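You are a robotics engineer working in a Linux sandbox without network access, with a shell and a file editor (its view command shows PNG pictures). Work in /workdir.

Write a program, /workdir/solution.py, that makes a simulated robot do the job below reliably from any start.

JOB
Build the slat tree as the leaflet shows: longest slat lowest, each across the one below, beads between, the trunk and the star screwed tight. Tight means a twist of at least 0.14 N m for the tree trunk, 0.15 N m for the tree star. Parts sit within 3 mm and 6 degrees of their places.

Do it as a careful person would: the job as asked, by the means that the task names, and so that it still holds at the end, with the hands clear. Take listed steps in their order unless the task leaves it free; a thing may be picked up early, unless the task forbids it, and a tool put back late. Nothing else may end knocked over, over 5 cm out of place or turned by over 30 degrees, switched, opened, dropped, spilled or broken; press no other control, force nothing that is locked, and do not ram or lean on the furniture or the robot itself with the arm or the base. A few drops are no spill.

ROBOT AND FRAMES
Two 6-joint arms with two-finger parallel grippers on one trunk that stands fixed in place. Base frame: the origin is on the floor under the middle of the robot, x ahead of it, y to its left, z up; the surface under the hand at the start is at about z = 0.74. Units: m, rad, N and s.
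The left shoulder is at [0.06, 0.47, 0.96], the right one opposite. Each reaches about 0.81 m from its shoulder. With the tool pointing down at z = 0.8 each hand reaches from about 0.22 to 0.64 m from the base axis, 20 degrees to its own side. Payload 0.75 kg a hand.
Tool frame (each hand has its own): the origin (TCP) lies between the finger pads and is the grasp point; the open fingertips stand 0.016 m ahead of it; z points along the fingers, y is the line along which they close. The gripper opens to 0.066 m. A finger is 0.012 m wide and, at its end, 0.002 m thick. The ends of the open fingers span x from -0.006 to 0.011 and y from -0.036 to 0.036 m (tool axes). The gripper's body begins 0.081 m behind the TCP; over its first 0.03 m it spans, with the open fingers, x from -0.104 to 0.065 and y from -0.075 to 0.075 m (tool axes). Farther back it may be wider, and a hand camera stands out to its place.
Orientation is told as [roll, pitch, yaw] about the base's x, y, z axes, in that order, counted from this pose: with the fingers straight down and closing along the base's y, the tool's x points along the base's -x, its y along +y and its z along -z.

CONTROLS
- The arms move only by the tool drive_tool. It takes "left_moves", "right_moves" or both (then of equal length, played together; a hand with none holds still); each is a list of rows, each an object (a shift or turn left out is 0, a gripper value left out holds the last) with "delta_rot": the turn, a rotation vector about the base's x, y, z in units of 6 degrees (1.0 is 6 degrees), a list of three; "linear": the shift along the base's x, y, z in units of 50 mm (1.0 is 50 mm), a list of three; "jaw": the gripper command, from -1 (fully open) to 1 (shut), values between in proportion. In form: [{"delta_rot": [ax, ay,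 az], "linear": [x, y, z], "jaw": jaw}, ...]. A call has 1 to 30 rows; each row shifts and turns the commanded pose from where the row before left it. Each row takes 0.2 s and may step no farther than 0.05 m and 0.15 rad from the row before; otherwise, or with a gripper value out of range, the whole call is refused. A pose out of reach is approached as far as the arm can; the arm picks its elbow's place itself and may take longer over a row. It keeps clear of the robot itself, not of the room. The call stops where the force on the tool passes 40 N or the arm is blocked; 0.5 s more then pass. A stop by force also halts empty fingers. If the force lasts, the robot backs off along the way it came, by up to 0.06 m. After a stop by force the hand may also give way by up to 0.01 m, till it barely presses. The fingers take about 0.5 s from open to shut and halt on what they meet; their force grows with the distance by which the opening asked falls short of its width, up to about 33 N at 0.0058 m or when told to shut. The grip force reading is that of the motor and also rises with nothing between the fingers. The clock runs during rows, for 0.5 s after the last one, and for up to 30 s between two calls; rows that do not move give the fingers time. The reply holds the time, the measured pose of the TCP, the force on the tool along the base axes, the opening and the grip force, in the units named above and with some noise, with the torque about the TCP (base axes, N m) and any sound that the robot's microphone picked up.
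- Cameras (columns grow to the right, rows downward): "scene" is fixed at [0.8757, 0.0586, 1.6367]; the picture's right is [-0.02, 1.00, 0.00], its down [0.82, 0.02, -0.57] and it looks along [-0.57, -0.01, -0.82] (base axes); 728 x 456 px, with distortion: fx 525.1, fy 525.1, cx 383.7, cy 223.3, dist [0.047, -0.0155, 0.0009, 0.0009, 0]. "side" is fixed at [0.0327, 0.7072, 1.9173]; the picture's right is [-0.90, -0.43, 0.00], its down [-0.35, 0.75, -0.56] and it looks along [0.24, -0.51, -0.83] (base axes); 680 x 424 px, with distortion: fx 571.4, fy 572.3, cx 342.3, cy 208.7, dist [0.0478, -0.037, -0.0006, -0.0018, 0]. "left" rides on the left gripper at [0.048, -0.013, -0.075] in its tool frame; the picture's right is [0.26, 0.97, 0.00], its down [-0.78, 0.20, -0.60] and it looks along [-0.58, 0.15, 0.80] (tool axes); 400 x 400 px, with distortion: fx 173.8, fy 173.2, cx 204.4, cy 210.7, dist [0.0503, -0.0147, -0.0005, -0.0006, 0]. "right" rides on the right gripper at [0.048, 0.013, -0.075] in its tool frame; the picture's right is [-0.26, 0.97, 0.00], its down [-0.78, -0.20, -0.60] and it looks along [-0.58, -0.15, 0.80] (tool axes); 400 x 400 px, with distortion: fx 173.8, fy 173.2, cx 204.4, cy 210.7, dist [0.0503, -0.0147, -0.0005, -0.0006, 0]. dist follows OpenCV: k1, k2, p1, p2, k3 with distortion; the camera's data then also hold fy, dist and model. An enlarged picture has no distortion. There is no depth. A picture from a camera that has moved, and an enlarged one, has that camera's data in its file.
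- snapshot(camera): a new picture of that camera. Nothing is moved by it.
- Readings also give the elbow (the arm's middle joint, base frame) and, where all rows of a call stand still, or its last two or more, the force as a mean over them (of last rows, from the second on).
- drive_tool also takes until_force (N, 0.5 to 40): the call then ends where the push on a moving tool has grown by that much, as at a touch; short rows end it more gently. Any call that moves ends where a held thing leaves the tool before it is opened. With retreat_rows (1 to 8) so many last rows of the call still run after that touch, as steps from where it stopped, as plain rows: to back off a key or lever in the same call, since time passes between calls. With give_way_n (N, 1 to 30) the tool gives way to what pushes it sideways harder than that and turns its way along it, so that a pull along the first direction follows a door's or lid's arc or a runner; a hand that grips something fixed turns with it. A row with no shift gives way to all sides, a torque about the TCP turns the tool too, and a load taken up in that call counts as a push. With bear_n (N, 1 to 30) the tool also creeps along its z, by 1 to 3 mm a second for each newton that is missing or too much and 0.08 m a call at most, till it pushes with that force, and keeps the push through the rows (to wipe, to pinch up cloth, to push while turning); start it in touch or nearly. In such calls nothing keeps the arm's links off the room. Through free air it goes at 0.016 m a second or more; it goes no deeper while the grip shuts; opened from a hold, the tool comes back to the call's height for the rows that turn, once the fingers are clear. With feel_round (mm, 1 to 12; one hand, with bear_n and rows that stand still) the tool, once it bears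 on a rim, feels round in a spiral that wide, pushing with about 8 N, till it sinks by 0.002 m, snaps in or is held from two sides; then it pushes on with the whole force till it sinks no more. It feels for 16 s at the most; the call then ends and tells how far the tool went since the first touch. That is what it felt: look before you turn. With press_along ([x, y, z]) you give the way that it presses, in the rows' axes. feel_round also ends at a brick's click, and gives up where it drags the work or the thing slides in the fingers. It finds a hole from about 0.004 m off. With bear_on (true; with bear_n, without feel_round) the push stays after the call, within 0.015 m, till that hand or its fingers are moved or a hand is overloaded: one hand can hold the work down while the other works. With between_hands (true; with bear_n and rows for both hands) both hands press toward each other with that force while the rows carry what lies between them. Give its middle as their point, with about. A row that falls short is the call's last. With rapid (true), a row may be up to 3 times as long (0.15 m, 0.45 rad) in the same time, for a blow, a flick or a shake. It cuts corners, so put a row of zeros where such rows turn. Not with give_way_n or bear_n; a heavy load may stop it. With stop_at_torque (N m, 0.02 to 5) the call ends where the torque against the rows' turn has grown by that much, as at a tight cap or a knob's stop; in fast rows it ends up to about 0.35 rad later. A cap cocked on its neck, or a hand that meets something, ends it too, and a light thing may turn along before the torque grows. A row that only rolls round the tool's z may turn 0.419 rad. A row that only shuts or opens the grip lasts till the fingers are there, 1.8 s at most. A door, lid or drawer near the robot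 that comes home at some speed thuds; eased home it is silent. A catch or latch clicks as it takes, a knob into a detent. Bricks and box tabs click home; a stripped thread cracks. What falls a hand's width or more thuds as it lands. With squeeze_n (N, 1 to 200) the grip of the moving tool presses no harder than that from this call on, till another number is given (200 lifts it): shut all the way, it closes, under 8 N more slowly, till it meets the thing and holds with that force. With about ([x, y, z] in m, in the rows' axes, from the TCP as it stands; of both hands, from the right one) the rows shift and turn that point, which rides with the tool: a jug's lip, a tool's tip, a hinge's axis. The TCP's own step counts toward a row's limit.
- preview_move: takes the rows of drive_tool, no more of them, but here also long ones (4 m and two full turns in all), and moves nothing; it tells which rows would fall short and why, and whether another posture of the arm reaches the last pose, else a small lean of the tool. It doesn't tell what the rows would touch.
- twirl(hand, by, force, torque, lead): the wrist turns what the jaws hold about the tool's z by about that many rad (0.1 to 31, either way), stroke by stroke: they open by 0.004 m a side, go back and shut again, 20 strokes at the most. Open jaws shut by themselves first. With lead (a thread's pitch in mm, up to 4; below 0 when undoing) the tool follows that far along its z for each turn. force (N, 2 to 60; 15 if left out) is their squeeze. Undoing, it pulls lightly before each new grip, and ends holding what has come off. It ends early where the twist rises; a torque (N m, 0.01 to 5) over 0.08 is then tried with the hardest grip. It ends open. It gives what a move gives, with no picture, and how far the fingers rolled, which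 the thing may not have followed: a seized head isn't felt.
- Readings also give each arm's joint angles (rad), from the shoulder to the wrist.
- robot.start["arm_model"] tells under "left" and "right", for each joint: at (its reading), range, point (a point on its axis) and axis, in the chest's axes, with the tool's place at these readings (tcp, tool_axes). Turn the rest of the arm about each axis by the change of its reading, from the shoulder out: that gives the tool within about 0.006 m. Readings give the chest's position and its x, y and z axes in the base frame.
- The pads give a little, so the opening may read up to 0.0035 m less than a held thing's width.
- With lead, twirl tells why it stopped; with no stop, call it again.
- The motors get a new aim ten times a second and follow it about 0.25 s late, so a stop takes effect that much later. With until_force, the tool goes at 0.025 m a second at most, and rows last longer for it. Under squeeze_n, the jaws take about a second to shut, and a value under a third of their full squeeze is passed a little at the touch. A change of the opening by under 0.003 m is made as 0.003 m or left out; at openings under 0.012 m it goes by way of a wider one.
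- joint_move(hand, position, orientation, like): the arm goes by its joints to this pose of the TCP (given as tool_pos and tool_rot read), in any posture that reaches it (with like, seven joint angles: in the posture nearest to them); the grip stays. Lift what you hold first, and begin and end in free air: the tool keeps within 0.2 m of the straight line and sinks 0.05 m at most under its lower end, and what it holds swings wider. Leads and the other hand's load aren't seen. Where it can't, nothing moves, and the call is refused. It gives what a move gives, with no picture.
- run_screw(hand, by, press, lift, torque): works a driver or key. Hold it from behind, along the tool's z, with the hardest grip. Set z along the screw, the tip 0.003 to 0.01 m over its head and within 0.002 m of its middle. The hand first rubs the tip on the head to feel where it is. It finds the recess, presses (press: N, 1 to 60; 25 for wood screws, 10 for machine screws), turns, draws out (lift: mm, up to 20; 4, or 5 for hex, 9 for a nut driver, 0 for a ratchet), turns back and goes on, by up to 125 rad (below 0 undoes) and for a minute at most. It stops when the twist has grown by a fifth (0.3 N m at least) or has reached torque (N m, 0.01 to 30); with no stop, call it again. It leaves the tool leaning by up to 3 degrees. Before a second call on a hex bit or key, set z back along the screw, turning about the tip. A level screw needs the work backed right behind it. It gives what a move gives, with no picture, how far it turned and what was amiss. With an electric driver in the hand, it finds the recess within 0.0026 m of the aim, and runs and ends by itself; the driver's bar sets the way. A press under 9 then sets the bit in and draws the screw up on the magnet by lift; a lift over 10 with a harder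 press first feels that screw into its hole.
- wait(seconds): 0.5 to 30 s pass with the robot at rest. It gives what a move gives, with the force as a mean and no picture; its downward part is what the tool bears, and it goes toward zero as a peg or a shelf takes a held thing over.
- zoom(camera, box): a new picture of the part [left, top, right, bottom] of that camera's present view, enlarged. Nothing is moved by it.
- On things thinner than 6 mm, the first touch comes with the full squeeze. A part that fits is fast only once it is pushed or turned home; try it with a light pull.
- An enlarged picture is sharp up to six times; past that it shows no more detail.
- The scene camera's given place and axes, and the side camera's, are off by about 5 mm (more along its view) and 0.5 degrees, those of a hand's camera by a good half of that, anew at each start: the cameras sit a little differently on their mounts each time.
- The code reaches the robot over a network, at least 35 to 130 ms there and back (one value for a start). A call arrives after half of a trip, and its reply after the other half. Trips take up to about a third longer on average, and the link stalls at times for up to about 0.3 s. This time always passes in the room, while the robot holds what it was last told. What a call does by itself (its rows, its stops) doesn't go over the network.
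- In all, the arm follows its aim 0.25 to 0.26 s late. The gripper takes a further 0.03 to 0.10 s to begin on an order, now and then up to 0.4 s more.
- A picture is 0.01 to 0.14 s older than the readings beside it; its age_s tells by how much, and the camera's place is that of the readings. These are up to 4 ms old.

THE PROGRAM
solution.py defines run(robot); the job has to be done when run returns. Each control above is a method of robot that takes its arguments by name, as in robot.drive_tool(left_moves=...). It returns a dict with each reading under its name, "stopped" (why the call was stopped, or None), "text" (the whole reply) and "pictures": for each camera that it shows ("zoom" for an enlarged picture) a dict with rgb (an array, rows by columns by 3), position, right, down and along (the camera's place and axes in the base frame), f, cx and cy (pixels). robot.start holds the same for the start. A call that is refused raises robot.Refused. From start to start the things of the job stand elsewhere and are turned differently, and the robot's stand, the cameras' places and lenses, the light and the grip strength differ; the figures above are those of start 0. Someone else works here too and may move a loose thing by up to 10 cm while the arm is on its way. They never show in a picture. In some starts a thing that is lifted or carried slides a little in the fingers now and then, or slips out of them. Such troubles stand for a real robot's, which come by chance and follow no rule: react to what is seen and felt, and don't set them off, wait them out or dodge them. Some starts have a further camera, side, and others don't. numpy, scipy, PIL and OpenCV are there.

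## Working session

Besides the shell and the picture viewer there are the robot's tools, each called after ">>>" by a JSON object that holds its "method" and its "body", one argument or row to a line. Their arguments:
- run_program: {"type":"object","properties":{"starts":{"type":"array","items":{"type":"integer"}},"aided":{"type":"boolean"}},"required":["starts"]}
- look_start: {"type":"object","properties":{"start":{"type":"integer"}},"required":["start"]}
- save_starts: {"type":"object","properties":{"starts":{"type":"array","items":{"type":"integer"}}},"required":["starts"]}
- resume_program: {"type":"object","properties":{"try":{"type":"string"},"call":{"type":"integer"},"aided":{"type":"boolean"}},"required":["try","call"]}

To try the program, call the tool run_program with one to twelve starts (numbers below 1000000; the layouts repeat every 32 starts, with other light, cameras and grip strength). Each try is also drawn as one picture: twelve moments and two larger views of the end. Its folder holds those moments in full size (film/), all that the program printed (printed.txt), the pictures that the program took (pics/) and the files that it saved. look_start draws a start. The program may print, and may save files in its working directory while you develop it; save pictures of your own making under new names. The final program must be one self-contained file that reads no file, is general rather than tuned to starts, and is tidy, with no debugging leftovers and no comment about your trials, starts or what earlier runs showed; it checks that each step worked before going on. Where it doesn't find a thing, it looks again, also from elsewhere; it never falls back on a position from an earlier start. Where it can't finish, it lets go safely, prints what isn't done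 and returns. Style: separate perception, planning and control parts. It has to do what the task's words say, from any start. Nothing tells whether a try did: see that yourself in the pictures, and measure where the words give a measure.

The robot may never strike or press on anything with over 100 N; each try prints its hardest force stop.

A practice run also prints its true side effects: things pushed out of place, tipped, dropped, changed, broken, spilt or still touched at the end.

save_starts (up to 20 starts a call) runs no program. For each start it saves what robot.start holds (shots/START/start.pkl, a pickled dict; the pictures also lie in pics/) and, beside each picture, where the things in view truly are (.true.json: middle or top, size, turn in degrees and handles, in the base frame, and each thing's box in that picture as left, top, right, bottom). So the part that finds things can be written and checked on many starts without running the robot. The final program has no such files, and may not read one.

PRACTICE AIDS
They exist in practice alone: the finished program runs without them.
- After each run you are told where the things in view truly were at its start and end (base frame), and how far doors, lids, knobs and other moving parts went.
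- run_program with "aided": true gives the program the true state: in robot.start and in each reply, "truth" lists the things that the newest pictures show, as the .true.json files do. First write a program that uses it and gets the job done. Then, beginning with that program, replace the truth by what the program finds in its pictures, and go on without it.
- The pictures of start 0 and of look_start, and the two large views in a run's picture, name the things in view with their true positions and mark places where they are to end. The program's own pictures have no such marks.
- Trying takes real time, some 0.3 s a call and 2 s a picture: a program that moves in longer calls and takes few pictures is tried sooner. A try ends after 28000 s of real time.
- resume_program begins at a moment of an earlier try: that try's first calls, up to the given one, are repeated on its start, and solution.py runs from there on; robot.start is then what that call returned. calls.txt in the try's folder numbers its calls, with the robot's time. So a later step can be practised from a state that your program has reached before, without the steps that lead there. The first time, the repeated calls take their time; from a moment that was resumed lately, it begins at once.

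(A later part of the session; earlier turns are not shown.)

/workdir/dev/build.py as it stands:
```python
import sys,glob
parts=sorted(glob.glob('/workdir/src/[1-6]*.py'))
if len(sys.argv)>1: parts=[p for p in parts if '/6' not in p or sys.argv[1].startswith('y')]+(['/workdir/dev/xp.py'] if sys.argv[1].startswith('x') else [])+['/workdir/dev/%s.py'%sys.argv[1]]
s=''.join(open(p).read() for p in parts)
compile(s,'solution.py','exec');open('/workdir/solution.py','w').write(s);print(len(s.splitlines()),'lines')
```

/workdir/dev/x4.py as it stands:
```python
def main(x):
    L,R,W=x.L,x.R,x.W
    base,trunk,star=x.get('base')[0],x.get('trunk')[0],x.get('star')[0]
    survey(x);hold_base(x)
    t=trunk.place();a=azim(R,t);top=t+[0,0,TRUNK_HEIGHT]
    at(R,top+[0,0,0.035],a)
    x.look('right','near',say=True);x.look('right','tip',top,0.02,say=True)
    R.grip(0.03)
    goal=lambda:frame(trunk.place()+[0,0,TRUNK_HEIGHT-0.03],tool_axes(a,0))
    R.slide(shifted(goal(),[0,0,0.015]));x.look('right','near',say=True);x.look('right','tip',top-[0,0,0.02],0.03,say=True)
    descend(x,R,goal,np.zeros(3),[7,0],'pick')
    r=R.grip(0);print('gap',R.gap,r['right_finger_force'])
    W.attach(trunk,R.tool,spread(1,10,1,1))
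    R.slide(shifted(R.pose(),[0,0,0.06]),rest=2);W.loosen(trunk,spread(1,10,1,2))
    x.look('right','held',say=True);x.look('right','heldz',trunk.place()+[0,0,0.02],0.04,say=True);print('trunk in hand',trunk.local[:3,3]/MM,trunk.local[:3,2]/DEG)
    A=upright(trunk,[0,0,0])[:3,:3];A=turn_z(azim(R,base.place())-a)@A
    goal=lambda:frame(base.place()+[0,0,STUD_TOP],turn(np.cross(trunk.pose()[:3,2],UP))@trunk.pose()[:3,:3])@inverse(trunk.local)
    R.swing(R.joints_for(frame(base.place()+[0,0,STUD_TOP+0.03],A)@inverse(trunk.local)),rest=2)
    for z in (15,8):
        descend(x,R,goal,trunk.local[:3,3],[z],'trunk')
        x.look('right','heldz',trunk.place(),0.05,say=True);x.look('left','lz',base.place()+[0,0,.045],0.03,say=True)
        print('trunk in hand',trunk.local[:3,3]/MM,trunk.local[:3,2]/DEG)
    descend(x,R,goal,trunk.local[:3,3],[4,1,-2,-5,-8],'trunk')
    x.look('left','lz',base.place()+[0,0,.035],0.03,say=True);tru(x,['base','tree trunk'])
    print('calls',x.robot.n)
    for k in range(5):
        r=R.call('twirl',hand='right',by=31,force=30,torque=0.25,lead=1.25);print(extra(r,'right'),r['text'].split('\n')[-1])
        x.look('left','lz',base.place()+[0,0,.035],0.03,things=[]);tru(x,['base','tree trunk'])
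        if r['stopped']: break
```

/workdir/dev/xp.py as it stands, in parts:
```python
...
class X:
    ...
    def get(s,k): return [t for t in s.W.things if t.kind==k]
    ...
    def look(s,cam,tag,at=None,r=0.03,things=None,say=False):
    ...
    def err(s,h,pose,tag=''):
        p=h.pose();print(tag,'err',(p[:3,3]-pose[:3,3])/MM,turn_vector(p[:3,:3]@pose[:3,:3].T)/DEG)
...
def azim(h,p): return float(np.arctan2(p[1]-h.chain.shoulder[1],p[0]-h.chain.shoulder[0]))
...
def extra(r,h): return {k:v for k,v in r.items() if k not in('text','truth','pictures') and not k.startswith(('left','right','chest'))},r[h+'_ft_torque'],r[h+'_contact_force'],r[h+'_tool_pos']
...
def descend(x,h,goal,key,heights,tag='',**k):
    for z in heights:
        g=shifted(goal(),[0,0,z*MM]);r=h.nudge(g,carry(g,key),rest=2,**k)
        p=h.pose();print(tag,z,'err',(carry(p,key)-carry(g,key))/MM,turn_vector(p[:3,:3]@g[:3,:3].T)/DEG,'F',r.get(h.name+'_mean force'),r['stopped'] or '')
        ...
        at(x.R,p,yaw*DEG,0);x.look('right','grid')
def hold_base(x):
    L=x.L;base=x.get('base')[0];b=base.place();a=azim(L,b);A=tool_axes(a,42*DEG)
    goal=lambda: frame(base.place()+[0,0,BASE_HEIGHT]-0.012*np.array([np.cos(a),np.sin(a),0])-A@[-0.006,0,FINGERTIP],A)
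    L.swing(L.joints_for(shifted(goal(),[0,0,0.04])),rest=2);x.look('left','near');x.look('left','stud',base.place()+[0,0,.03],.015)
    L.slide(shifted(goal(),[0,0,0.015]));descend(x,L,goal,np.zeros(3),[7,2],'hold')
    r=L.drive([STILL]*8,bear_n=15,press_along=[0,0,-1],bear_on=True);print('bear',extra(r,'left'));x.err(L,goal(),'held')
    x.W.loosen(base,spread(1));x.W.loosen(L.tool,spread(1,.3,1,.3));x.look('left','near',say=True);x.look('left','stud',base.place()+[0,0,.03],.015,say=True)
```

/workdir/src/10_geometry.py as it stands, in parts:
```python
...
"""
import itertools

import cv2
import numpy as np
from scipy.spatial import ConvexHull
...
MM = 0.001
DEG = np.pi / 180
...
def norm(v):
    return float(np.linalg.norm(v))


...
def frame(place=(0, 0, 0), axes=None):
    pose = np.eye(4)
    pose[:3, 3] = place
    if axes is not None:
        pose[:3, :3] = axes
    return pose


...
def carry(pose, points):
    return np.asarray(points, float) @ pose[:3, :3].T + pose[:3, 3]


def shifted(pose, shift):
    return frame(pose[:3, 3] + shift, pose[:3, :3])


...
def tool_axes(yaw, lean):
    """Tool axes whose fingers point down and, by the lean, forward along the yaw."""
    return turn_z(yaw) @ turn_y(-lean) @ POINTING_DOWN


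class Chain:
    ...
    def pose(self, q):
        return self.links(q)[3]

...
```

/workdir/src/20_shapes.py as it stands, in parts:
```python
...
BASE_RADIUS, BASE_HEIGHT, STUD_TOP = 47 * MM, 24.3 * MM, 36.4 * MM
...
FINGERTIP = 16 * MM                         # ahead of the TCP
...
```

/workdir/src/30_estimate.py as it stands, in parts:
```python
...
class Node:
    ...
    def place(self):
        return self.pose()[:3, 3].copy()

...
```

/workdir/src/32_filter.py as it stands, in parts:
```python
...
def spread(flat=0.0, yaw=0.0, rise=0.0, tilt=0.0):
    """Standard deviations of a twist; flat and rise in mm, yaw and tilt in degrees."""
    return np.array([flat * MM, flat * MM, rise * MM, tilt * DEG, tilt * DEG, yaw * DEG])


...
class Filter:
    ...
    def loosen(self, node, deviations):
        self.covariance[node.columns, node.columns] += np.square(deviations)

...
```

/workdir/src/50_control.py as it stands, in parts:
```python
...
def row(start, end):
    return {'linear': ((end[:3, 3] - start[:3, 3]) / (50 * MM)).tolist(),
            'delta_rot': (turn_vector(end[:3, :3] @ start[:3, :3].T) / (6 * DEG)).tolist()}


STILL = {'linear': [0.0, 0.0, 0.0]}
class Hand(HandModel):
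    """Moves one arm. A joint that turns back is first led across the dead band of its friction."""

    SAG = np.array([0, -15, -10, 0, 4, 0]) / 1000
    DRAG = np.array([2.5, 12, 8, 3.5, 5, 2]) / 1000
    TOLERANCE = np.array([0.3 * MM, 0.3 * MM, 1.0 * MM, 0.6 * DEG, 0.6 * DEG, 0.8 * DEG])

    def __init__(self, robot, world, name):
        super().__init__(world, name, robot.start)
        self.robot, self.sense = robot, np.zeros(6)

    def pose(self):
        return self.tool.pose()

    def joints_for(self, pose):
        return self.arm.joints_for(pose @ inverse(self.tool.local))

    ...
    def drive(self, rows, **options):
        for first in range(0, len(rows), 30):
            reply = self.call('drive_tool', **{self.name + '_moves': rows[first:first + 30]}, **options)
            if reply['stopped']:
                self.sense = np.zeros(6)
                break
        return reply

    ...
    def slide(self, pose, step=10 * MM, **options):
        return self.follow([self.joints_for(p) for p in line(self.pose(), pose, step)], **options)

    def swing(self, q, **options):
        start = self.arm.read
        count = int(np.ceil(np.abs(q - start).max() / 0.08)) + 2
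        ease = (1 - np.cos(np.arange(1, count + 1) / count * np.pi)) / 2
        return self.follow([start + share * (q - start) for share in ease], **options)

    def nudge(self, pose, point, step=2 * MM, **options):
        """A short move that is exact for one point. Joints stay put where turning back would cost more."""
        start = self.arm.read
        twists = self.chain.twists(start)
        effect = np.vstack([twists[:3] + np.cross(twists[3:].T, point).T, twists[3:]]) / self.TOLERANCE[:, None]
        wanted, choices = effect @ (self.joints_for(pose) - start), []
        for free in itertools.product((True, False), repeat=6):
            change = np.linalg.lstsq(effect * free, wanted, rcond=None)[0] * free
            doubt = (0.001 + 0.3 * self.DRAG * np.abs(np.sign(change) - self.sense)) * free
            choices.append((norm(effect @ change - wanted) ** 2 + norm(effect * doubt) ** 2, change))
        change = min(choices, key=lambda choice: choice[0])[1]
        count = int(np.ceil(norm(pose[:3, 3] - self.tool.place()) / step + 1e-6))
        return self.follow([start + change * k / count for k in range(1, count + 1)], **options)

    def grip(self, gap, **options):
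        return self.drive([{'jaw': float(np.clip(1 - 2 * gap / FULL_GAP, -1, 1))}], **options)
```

View /workdir/dev/a.png

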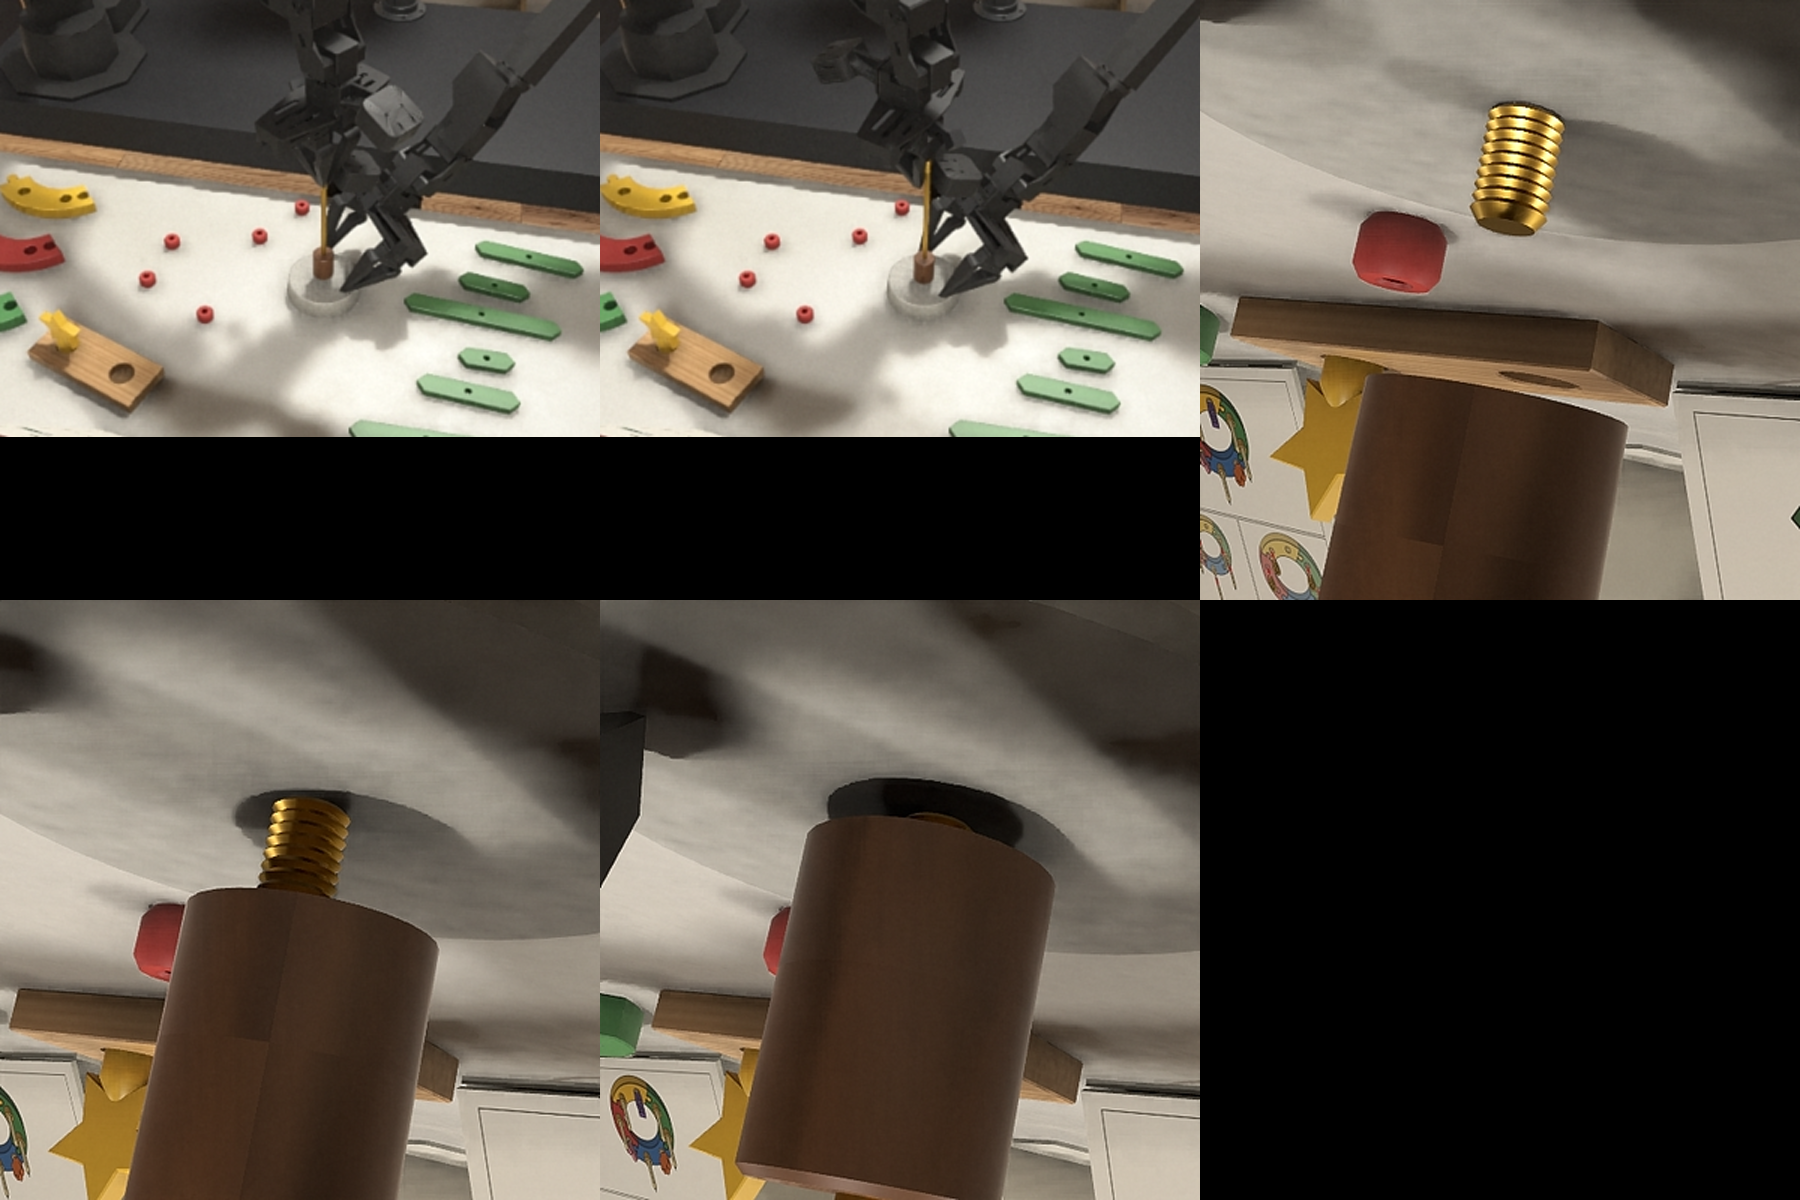

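```bash
cd /workdir; python - <<'E'
p='src/50_control.py';s=open(p).read()
a=s.index('    def nudge');b=s.index('    def grip')
s=s[:a]+'''    def nudge(self, shift, step=2.5 * MM, rest=2, **options):
        """A short straight shift. Only the waist is led, since the other joints keep their sense."""
        azimuth = self.arm.read[0]
        across = np.array([-np.sin(azimuth), np.cos(azimuth), 0])
        sideways, lead = shift @ across, np.zeros(3)
        if abs(sideways) < 0.3 * MM:
            shift = shift - sideways * across
        else:
            radius = norm((self.tool.place() - self.chain.shoulder)[:2])
            lead = (np.sign(sideways) - self.sense[0]) * self.DRAG[0] * radius * across
            self.sense[0] = np.sign(sideways)
        count, before = int(np.ceil(norm(shift) / step + 1e-6)), self.arm.read
        rows = [row(np.eye(4), frame(shift / count + (k == 0) * lead)) for k in range(count)]
        reply = self.drive(rows + [STILL] * rest, **options)
        moved = self.arm.read - before
        self.sense[1:] = np.where(np.abs(moved) > 0.004, np.sign(moved), self.sense)[1:]
        return reply

'''+s[b:]
s=s.replace("[2.5, 12, 8, 3.5, 5, 2]) / 1000\n    TOLERANCE = np.array([0.3 * MM, 0.3 * MM, 1.0 * MM, 0.6 * DEG, 0.6 * DEG, 0.8 * DEG])\n","[2.2, 12, 9, 3.5, 5, 2]) / 1000\n")
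open(p,'w').write(s)
p='src/10_geometry.py';s=open(p).read()
s=s.replace('import itertools\n\nimport cv2\n','import cv2\n',1);open(p,'w').write(s)
p='dev/xp.py';s=open(p).read()
s=s.replace("r=h.nudge(g,carry(g,key),rest=2,**k)","r=h.nudge(carry(g,key)-carry(h.pose(),key),**k)")
a=s.index('def hold_base')
s=s[:a]+'''def hold_base(x):
    L=x.L;base=x.get('base')[0];b=base.place();a=azim(L,b);A=tool_axes(a,56*DEG)
    goal=lambda: frame(base.place()+[0,0,BASE_HEIGHT]-0.026*np.array([np.cos(a),np.sin(a),0])-A@[0.008,0,FINGERTIP],A)
    L.grip(0.044)
    L.swing(L.joints_for(shifted(goal(),[0,0,0.04])),rest=2);x.look('left','near');x.look('left','stud',base.place()+[0,0,.03],.015)
    L.slide(shifted(goal(),[0,0,0.015]));descend(x,L,goal,np.zeros(3),[7,2],'hold')
    r=L.drive([STILL]*8,bear_n=15,press_along=[0,0,-1],bear_on=True);print('bear',extra(r,'left'));x.err(L,goal(),'held')
    x.W.loosen(base,spread(1));x.W.loosen(L.tool,spread(1,.3,1,.3));x.look('left','near',say=True);x.look('left','stud',base.place()+[0,0,.03],.015,say=True)
'''
open(p,'w').write(s)
p='dev/x4.py';s=open(p).read()
s=s.replace("""    for z in (15,8):
""","""    R.slide(shifted(goal(),[0,0,.02]),step=5*MM,rest=2)
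    for z in (13,8):
""").replace("[4,1,-2,-5,-8],'trunk')","[4],'trunk')\n    for k in range(4):\n        r=R.nudge(np.array([0,0,-3*MM]));print('down',(trunk.place()-base.place())/MM,r['right_mean force'])")
open(p,'w').write(s)
E
python dev/build.py x4
```

```text
1012 lines
```

>>> {"method": "run_program", "body": {
  "starts": [19],
  "aided": true
}}

```text
start 19: the program ran to its end; ended at 257 s after 62 calls; force stops 0; side effects: wj tree base is still touched; picture: runs/013_start19/film.png
truly, at the start (base frame, m): cast stone base middle [0.357, -0.018, 0.758], turned -49.0 degrees; tree slat middle [0.366, 0.179, 0.745], turned -94.0 degrees; barrel bead middle [0.221, -0.077, 0.747], turned -161.0 degrees; tree slat middle [0.549, 0.13, 0.745], turned -88.0 degrees; barrel bead middle [0.288, -0.121, 0.747], turned 62.0 degrees; tree slat middle [0.255, 0.235, 0.745], turned -97.0 degrees; barrel bead middle [0.322, -0.233, 0.747], turned 144.0 degrees; tree slat middle [0.48, 0.17, 0.745], turned -93.0 degrees; barrel bead middle [0.433, -0.152, 0.747], turned -178.0 degrees; tree slat middle [0.314, 0.193, 0.745], turned -97.0 degrees; barrel bead middle [0.392, -0.242, 0.747], turned -155.0 degrees; tree slat middle [0.43, 0.188, 0.745], turned -89.0 degrees; tree trunk middle [0.54, -0.215, 0.838], turned 161.0 degrees; tree star middle [0.514, -0.291, 0.781], turned -109.0 degrees; trunk holder middle [0.527, -0.253, 0.748], turned -109.0 degrees; ring quarter middle [0.276, -0.435, 0.749], turned -92.0 degrees
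truly, at the end (base frame, m): cast stone base middle [0.358, -0.019, 0.758], turned -50.0 degrees; tree slat middle [0.366, 0.179, 0.745], turned -94.0 degrees; barrel bead middle [0.221, -0.077, 0.747], turned -161.0 degrees; tree slat middle [0.549, 0.13, 0.745], turned -88.0 degrees; barrel bead middle [0.288, -0.121, 0.747], turned 62.0 degrees; tree slat middle [0.255, 0.235, 0.745], turned -97.0 degrees; barrel bead middle [0.322, -0.233, 0.747], turned 144.0 degrees; tree slat middle [0.48, 0.17, 0.745], turned -93.0 degrees; barrel bead middle [0.433, -0.152, 0.747], turned -178.0 degrees; tree slat middle [0.314, 0.193, 0.745], turned -97.0 degrees; barrel bead middle [0.392, -0.242, 0.747], turned -155.0 degrees; tree slat middle [0.43, 0.188, 0.745], turned -89.0 degrees; tree trunk middle [0.358, -0.019, 0.861], turned -134.0 degrees; tree star middle [0.514, -0.291, 0.781], turned -109.0 degrees; trunk holder middle [0.527, -0.253, 0.748], turned -109.0 degrees; leaflet middle [0.721, -0.015, 0.873], turned -96.0 degrees
hold 7 err [-0.69  1.25 -1.33] [ 0.81 -1.99  1.98] F [0.67, -0.84, 3.71] 
hold 2 err [-1.43  1.66  0.16] [ 0.98 -1.92  2.06] F [-2.05, 4.6, 6.36] 
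bear ({'stopped': None, 'clock': 62.4}, [-0.1, 0.36, 0.08], [-1.7, 3.0, 16.7], [0.3511, 0.0114, 0.7838])
held err [ 3.01 -7.5   0.86] [-1.87 -2.27  2.92]
le near jump 1.3mm 0.14deg ba9 sl8 be9 be8 tr9 st7 ho8
le stud jump 0.5mm 0.14deg ba7 tr9 st9 ho9
ri near jump 3.1mm 0.36deg ba6 sl6 be9 tr8 st6 ho9
ri tip jump 0.4mm 0.09deg tr4 ho9
ri near jump 0.2mm 0.07deg be9 tr9 st7 ho9
ri tip jump 0.4mm 0.10deg tr9 ho9
pick 7 err [-0.88 -0.35  2.43] [-0.28  0.66 -0.3 ] F [-1.62, -0.5, -3.8] 
pick 0 err [2.34 1.12 7.7 ] [ 0.28 -0.28 -0.32] F [5.17, 2.72, 1.61] 
gap 0.0047 28.9
ri held jump 0.1mm 0.06deg ba7 sl9 be9 tr8 st6 ho9
ri heldz jump 0.3mm 0.09deg tr5 st9 ho9
trunk in hand [  3.14  -0.3  163.99] [ -0.42   0.02 -57.29]
trunk 13 err [1.26 0.15 2.29] [ 0.17  0.06 -0.14] F [8.55, 12.94, 1.84] 
ri heldz jump 0.4mm 0.02deg ba9 tr4
le lz jump 0.2mm 0.04deg ba7 tr3 st9 ho9
trunk in hand [  3.17  -0.31 164.03] [ -0.42   0.02 -57.29]
trunk 8 err [ 1.33 -0.43 -1.81] [-0.04 -0.26 -0.07] F [9.67, 14.36, 0.72] 
ri heldz jump 0.3mm 0.04deg ba9 tr4
le lz jump 0.1mm 0.01deg ba7 tr6 st9 ho9
trunk in hand [  2.98  -0.4  162.4 ] [  0.08   0.18 -57.3 ]
trunk 4 err [ 0.52 -0.7  -1.36] [ 0.28 -0.64 -0.1 ] F [9.86, 15.21, 0.49] 
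down [-0.07 -0.69 37.44] [9.43, 13.62, 0.52]
down [ 0.03 -0.1  34.72] [8.56, 12.65, 0.62]
down [ 0.53  0.29 32.41] [8.57, 12.88, 0.43]
down [ 1.2   0.73 29.68] [8.78, 13.68, -0.12]
le lz jump 0.1mm 0.04deg ba9 tr3 st8 ho9
TRUTH [(' base', [0.357, -0.018, 0.759], -49.0, 0), ('trunk', [0.357, -0.018, 0.863], -170.0, 0)]
calls 56
({'stopped': None, 'clock': 174.7, 'fingers rolled': 7.069, 'strokes': 8}, [-0.12, 0.14, 0.0], [1.0, 2.0, 0.6], [0.358, -0.0176, 0.9193]) strokes: 8
TRUTH [(' base', [0.358, -0.019, 0.758], -49.0, 0), ('trunk', [0.358, -0.019, 0.862], 133.0, 0)]
({'stopped': 'the force on the tool changed by as much as was asked; the commanded pose is now the measured one', 'clock': 256.6, 'fingers rolled': 4.398, 'strokes': 3}, [0.2, -0.03, -0.01], [-3.5, -5.1, -3.4], [0.3572, -0.0167, 0.9511]) strokes: 3
TRUTH [(' base', [0.358, -0.019, 0.758], -50.0, 0), ('trunk', [0.358, -0.019, 0.861], -134.0, 0)]
```

```bash
cd /workdir; wc -l src/* dev/*.py; cat src/10_geometry.py src/20_shapes.py
```

```text
  144 src/10_geometry.py
  107 src/20_shapes.py
  272 src/30_estimate.py
  234 src/32_filter.py
   48 src/34_hand.py
   91 src/50_control.py
   37 dev/base0.py
    5 dev/build.py
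    9 dev/cam0.py
   31 dev/col.py
   11 dev/col2.py
   34 dev/err1.py
    6 dev/fing.py
   20 dev/fing2.py
   80 dev/fitshape.py
   19 dev/fr.py
   24 dev/fr2.py
   16 dev/kin0.py
   14 dev/lag.py
   12 dev/lag2.py
   22 dev/lag3.py
   14 dev/lag4.py
   14 dev/lag5.py
   14 dev/lag6.py
   15 dev/lay.py
   28 dev/lib.py
   17 dev/mont.py
   27 dev/ortho.py
   12 dev/reach.py
   16 dev/show.py
   28 dev/t1.py
   16 dev/t2.py
   66 dev/vis0.py
   17 dev/vw.py
   47 dev/x1.py
   22 dev/x2.py
   25 dev/x3.py
   33 dev/x4.py
   38 dev/x5.py
   83 dev/xp.py
 1768 total
"""Builds the slat tree: trunk on the base, six crossed slats with beads between, star on top.

Parts of this file:
  geometry    rigid motions and the arms' kinematics
  shapes      models of the kit's parts and of the hands
  perception  one filter that fits those models to pictures; it also calibrates arms and cameras
  planning    clearances, grasps, places and paths
  control     moving and gripping with a soft, sticky arm
  job         the leaflet's steps, each with its check
"""
import cv2
import numpy as np
from scipy.spatial import ConvexHull
from scipy.spatial.transform import Rotation

# ======================================================================================
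# Geometry
# ======================================================================================

MM = 0.001
DEG = np.pi / 180
UP = np.array([0.0, 0.0, 1.0])
POINTING_DOWN = np.diag([-1.0, 1.0, -1.0])


def norm(v):
    return float(np.linalg.norm(v))


def unit(v):
    return np.asarray(v, float) / max(norm(v), 1e-12)


def wrap(angle, period=2 * np.pi):
    return (angle + period / 2) % period - period / 2


def turn(vector):
    return Rotation.from_rotvec(vector).as_matrix()


def turn_vector(matrix):
    return Rotation.from_matrix(matrix).as_rotvec()


def turn_x(a):
    return np.array([[1, 0, 0], [0, np.cos(a), -np.sin(a)], [0, np.sin(a), np.cos(a)]])


def turn_y(a):
    return np.array([[np.cos(a), 0, np.sin(a)], [0, 1, 0], [-np.sin(a), 0, np.cos(a)]])


def turn_z(a):
    return np.array([[np.cos(a), -np.sin(a), 0], [np.sin(a), np.cos(a), 0], [0, 0, 1]])


def frame(place=(0, 0, 0), axes=None):
    pose = np.eye(4)
    pose[:3, 3] = place
    if axes is not None:
        pose[:3, :3] = axes
    return pose


def inverse(pose):
    return frame(-pose[:3, :3].T @ pose[:3, 3], pose[:3, :3].T)


def carry(pose, points):
    return np.asarray(points, float) @ pose[:3, :3].T + pose[:3, 3]


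def shifted(pose, shift):
    return frame(pose[:3, 3] + shift, pose[:3, :3])


def heading(pose):
    """Direction of the pose's x axis seen from above."""
    return float(np.arctan2(pose[1, 0], pose[0, 0]))


def slant(pose):
    """Angle between the pose's z axis and the vertical."""
    return float(np.arccos(min(1.0, abs(pose[2, 2]))))


def adjoint(pose):
    """Takes a twist (shift, turn) in the pose's own axes to one about the base's origin."""
    axes = pose[:3, :3]
    return np.block([[axes, np.cross(pose[:3, 3], axes.T).T], [np.zeros((3, 3)), axes]])


def tool_axes(yaw, lean):
    """Tool axes whose fingers point down and, by the lean, forward along the yaw."""
    return turn_z(yaw) @ turn_y(-lean) @ POINTING_DOWN


class Chain:
    """One arm as azimuth, shoulder, elbow, forearm roll, wrist pitch and wrist roll."""

    TO_TOOL = np.array([[0.0, 0, 1], [0, 1, 0], [-1, 0, 0]])

    def __init__(self, model, chest):
        points = carry(chest, model['point'])
        self.shoulder = points[1]
        self.upper = norm(points[3] - points[1])
        self.fore = norm(points[5] - points[3])
        self.hand = norm(carry(chest, model['tcp']) - points[5])

    def links(self, q):
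        """Places of the elbow and the wrist, the six joint axes and the tool's pose."""
        a = turn_z(q[0]) @ turn_y(q[1])
        b = a @ turn_y(q[2])
        c = b @ turn_x(q[3]) @ turn_y(q[4])
        elbow = self.shoulder + self.upper * a[:, 0]
        wrist = elbow + self.fore * b[:, 0]
        axes = np.array([UP, a[:, 1], a[:, 1], b[:, 0], c[:, 1], c[:, 0]])
        return elbow, wrist, axes, frame(wrist + self.hand * c[:, 0], c @ turn_x(q[5]) @ self.TO_TOOL)

    def pose(self, q):
        return self.links(q)[3]

    def twists(self, q):
        elbow, wrist, axes, _ = self.links(q)
        points = np.array([self.shoulder, self.shoulder, elbow, wrist, wrist, wrist])
        return np.vstack([np.cross(points, axes).T, axes.T])

    def wrist(self, pose):
        return pose[:3, 3] - self.hand * pose[:3, 2]

    def stretch(self, pose):
        return norm(self.wrist(pose) - self.shoulder)

    def joints(self, pose):
        d = self.wrist(pose) - self.shoulder
        span, a, b = norm(d), self.upper, self.fore
        azimuth = np.arctan2(d[1], d[0])
        rise = np.arctan2(d[2], np.hypot(d[0], d[1])) + np.arccos(min(1, (a * a + span ** 2 - b * b) / (2 * a * span)))
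        bend = np.pi - np.arccos(max(-1, (a * a + b * b - span ** 2) / (2 * a * b)))
        m = (turn_z(azimuth) @ turn_y(bend - rise)).T @ pose[:3, :3] @ self.TO_TOOL.T
        return np.array([azimuth, -rise, bend, np.arctan2(m[1, 0], -m[2, 0]),
                         np.arccos(np.clip(m[0, 0], -1, 1)), np.arctan2(m[0, 1], m[0, 2])])


# ======================================================================================
# Shapes. A part's origin is the middle of its underside, with z along its hole.
# ======================================================================================

TABLE_Z = 0.74
BASE_RADIUS, BASE_HEIGHT, STUD_TOP = 47 * MM, 24.3 * MM, 36.4 * MM
COLLAR_RADIUS, COLLAR_HEIGHT, ROD_RADIUS, TRUNK_HEIGHT = 13 * MM, 34 * MM, 3 * MM, 186 * MM
SLAT_LENGTHS = [190 * MM, 165 * MM, 140 * MM, 115 * MM, 90 * MM, 65 * MM]
SLAT_WIDTH, SLAT_HEIGHT, HOLE_RADIUS = 23.6 * MM, 10.5 * MM, 3.5 * MM
BEAD_RADIUS, BEAD_HEIGHT = 10.3 * MM, 14.4 * MM
STAR_HEIGHT, STAR_RADIUS, STAR_THICKNESS = 67 * MM, 28 * MM, 11.3 * MM
TRUNK_SEAT, STAR_SEAT = 5 * MM, 8 * MM      # floors of the holder's two pockets
POCKET_OFFSET = 40 * MM
FINGERTIP = 16 * MM                         # ahead of the TCP
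FULL_GAP = 66 * MM


class Solid:
    """A convex piece of a thing. Its outline is looked for in pictures unless paint is None."""

    def __init__(self, points, paint, coarse=None):
        self.points, self.paint = np.asarray(points, float), paint
        self.coarse = self.points if coarse is None else coarse
        self.planes = np.unique(ConvexHull(self.coarse).equations.round(6), axis=0)
        self.middle = (self.coarse.min(0) + self.coarse.max(0)) / 2
        self.radius = np.linalg.norm(self.coarse - self.middle, axis=1).max()


class Rim:
    """A circular edge within a thing's outline, seen only from the side that it faces."""

    def __init__(self, radius, z, paint, facing=1):
        self.points, self.paint, self.facing = rings([(radius, z)], 48), paint, facing
        self.middle, self.radius = np.array([0, 0, z]), radius


def rings(profile, count):
    a = np.arange(count) * 2 * np.pi / count
    return np.concatenate([np.c_[r * np.cos(a), r * np.sin(a), np.full(count, z)] for r, z in profile])


def lathe(profile_mm, paint):
    profile = np.array(profile_mm) * MM
    return Solid(rings(profile, 48), paint, rings(profile, 12))


def box(low_mm, high_mm, paint=None):
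    ends = np.array([low_mm, high_mm]) * MM
    return Solid([[x, y, z] for x in ends[:, 0] for y in ends[:, 1] for z in ends[:, 2]], paint)


def hole_rims(height):
    return [Rim(HOLE_RADIUS, height - 0.7 * MM, 'hole'), Rim(HOLE_RADIUS, 0.7 * MM, 'hole', -1)]


def slat_shape(length):
    layers = []
    for z, inset in ((0, 0.6 * MM), (0.6 * MM, 0), (SLAT_HEIGHT - 0.6 * MM, 0), (SLAT_HEIGHT, 0.6 * MM)):
        end, side = length / 2 - 0.3 * MM - 1.41 * inset, SLAT_WIDTH / 2 - inset
        neck = end - 0.92 * side
        layers.append([(x, y, z) for x, y in ((end, 0), (neck, side), (-neck, side), (-end, 0), (-neck, -side), (neck, -side))])
    return [Solid(np.concatenate(layers), 'green')] + hole_rims(SLAT_HEIGHT)


def bead_shape():
    return [lathe([(8.6, 0), (10, 2.2), (10.3, 4.2), (10.3, 10.2), (10, 12.2), (8.6, 14.4)], 'red')] + hole_rims(BEAD_HEIGHT)


def base_shape():
    return [lathe([(47, 0), (45, 22), (43.1, 24.3)], 'stone'), Rim(43.1 * MM, BASE_HEIGHT, 'stone'),
            lathe([(3.85, 24.3), (3.85, 35.4), (2.85, 36.4)], 'yellow')]


def trunk_shape():
    return [lathe([(12, 0), (12.9, 1), (12.9, 33), (12, 34)], 'brown'),
            lathe([(2.8, 34), (2.8, 185), (1.9, 186)], 'yellow')]


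def star_shape():
    middle = np.array([0, STAR_HEIGHT - STAR_RADIUS])
    pieces = [lathe([(11, 0), (11, 11), (8.5, 18), (5, 25)], 'yellow')]
    for k in range(5):
        corners = [middle + r * np.array([np.sin(a), np.cos(a)]) for r, a in
                   ((0, 0), (0.48 * STAR_RADIUS, (72 * k - 36) * DEG), (STAR_RADIUS, 72 * k * DEG),
                    (0.48 * STAR_RADIUS, (72 * k + 36) * DEG))]
        pieces.append(Solid([[x, s * STAR_THICKNESS / 2, z] for x, z in corners for s in (-1, 1)], 'yellow'))
    return pieces


def holder_shape():
    return [box((-74.9, -30, 0), (74.9, 30, 15.3), 'wood')]


def finger_shape(side):
    """A finger in tool axes, with its pad on the plane y = 0, from sections (half width, y, y, z)."""
    sections = [(7, 0, 2, 16), (12, 0, 9, -10), (19, 5, 17, -38), (29, 7, 27, -52), (27, 7, 27, -81)]
    corners = MM * np.array([[(s * x, side * y, z) for s in (-1, 1) for y in (inner, outer)] for x, inner, outer, z in sections])
    return [Solid(corners[:3].reshape(-1, 3), None), Solid(corners[2:].reshape(-1, 3), None)]


# Balls (x, y, z, radius) in tool axes: the finger rail, the wrist, the bracket and the camera.
PALM_BALLS = MM * np.array(
    [(x, y, -96, 17) for x in (-15, 15) for y in (-60, -36, -12, 12, 36, 60)]
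    + [(0, 0, z, 32) for z in (-125, -150, -175, -200)]
    + [(-45, 0, -125, 20), (-80, -10, -110, 25), (-80, 10, -110, 25), (53, -13, -80, 13), (53, 13, -80, 13)], float)
```

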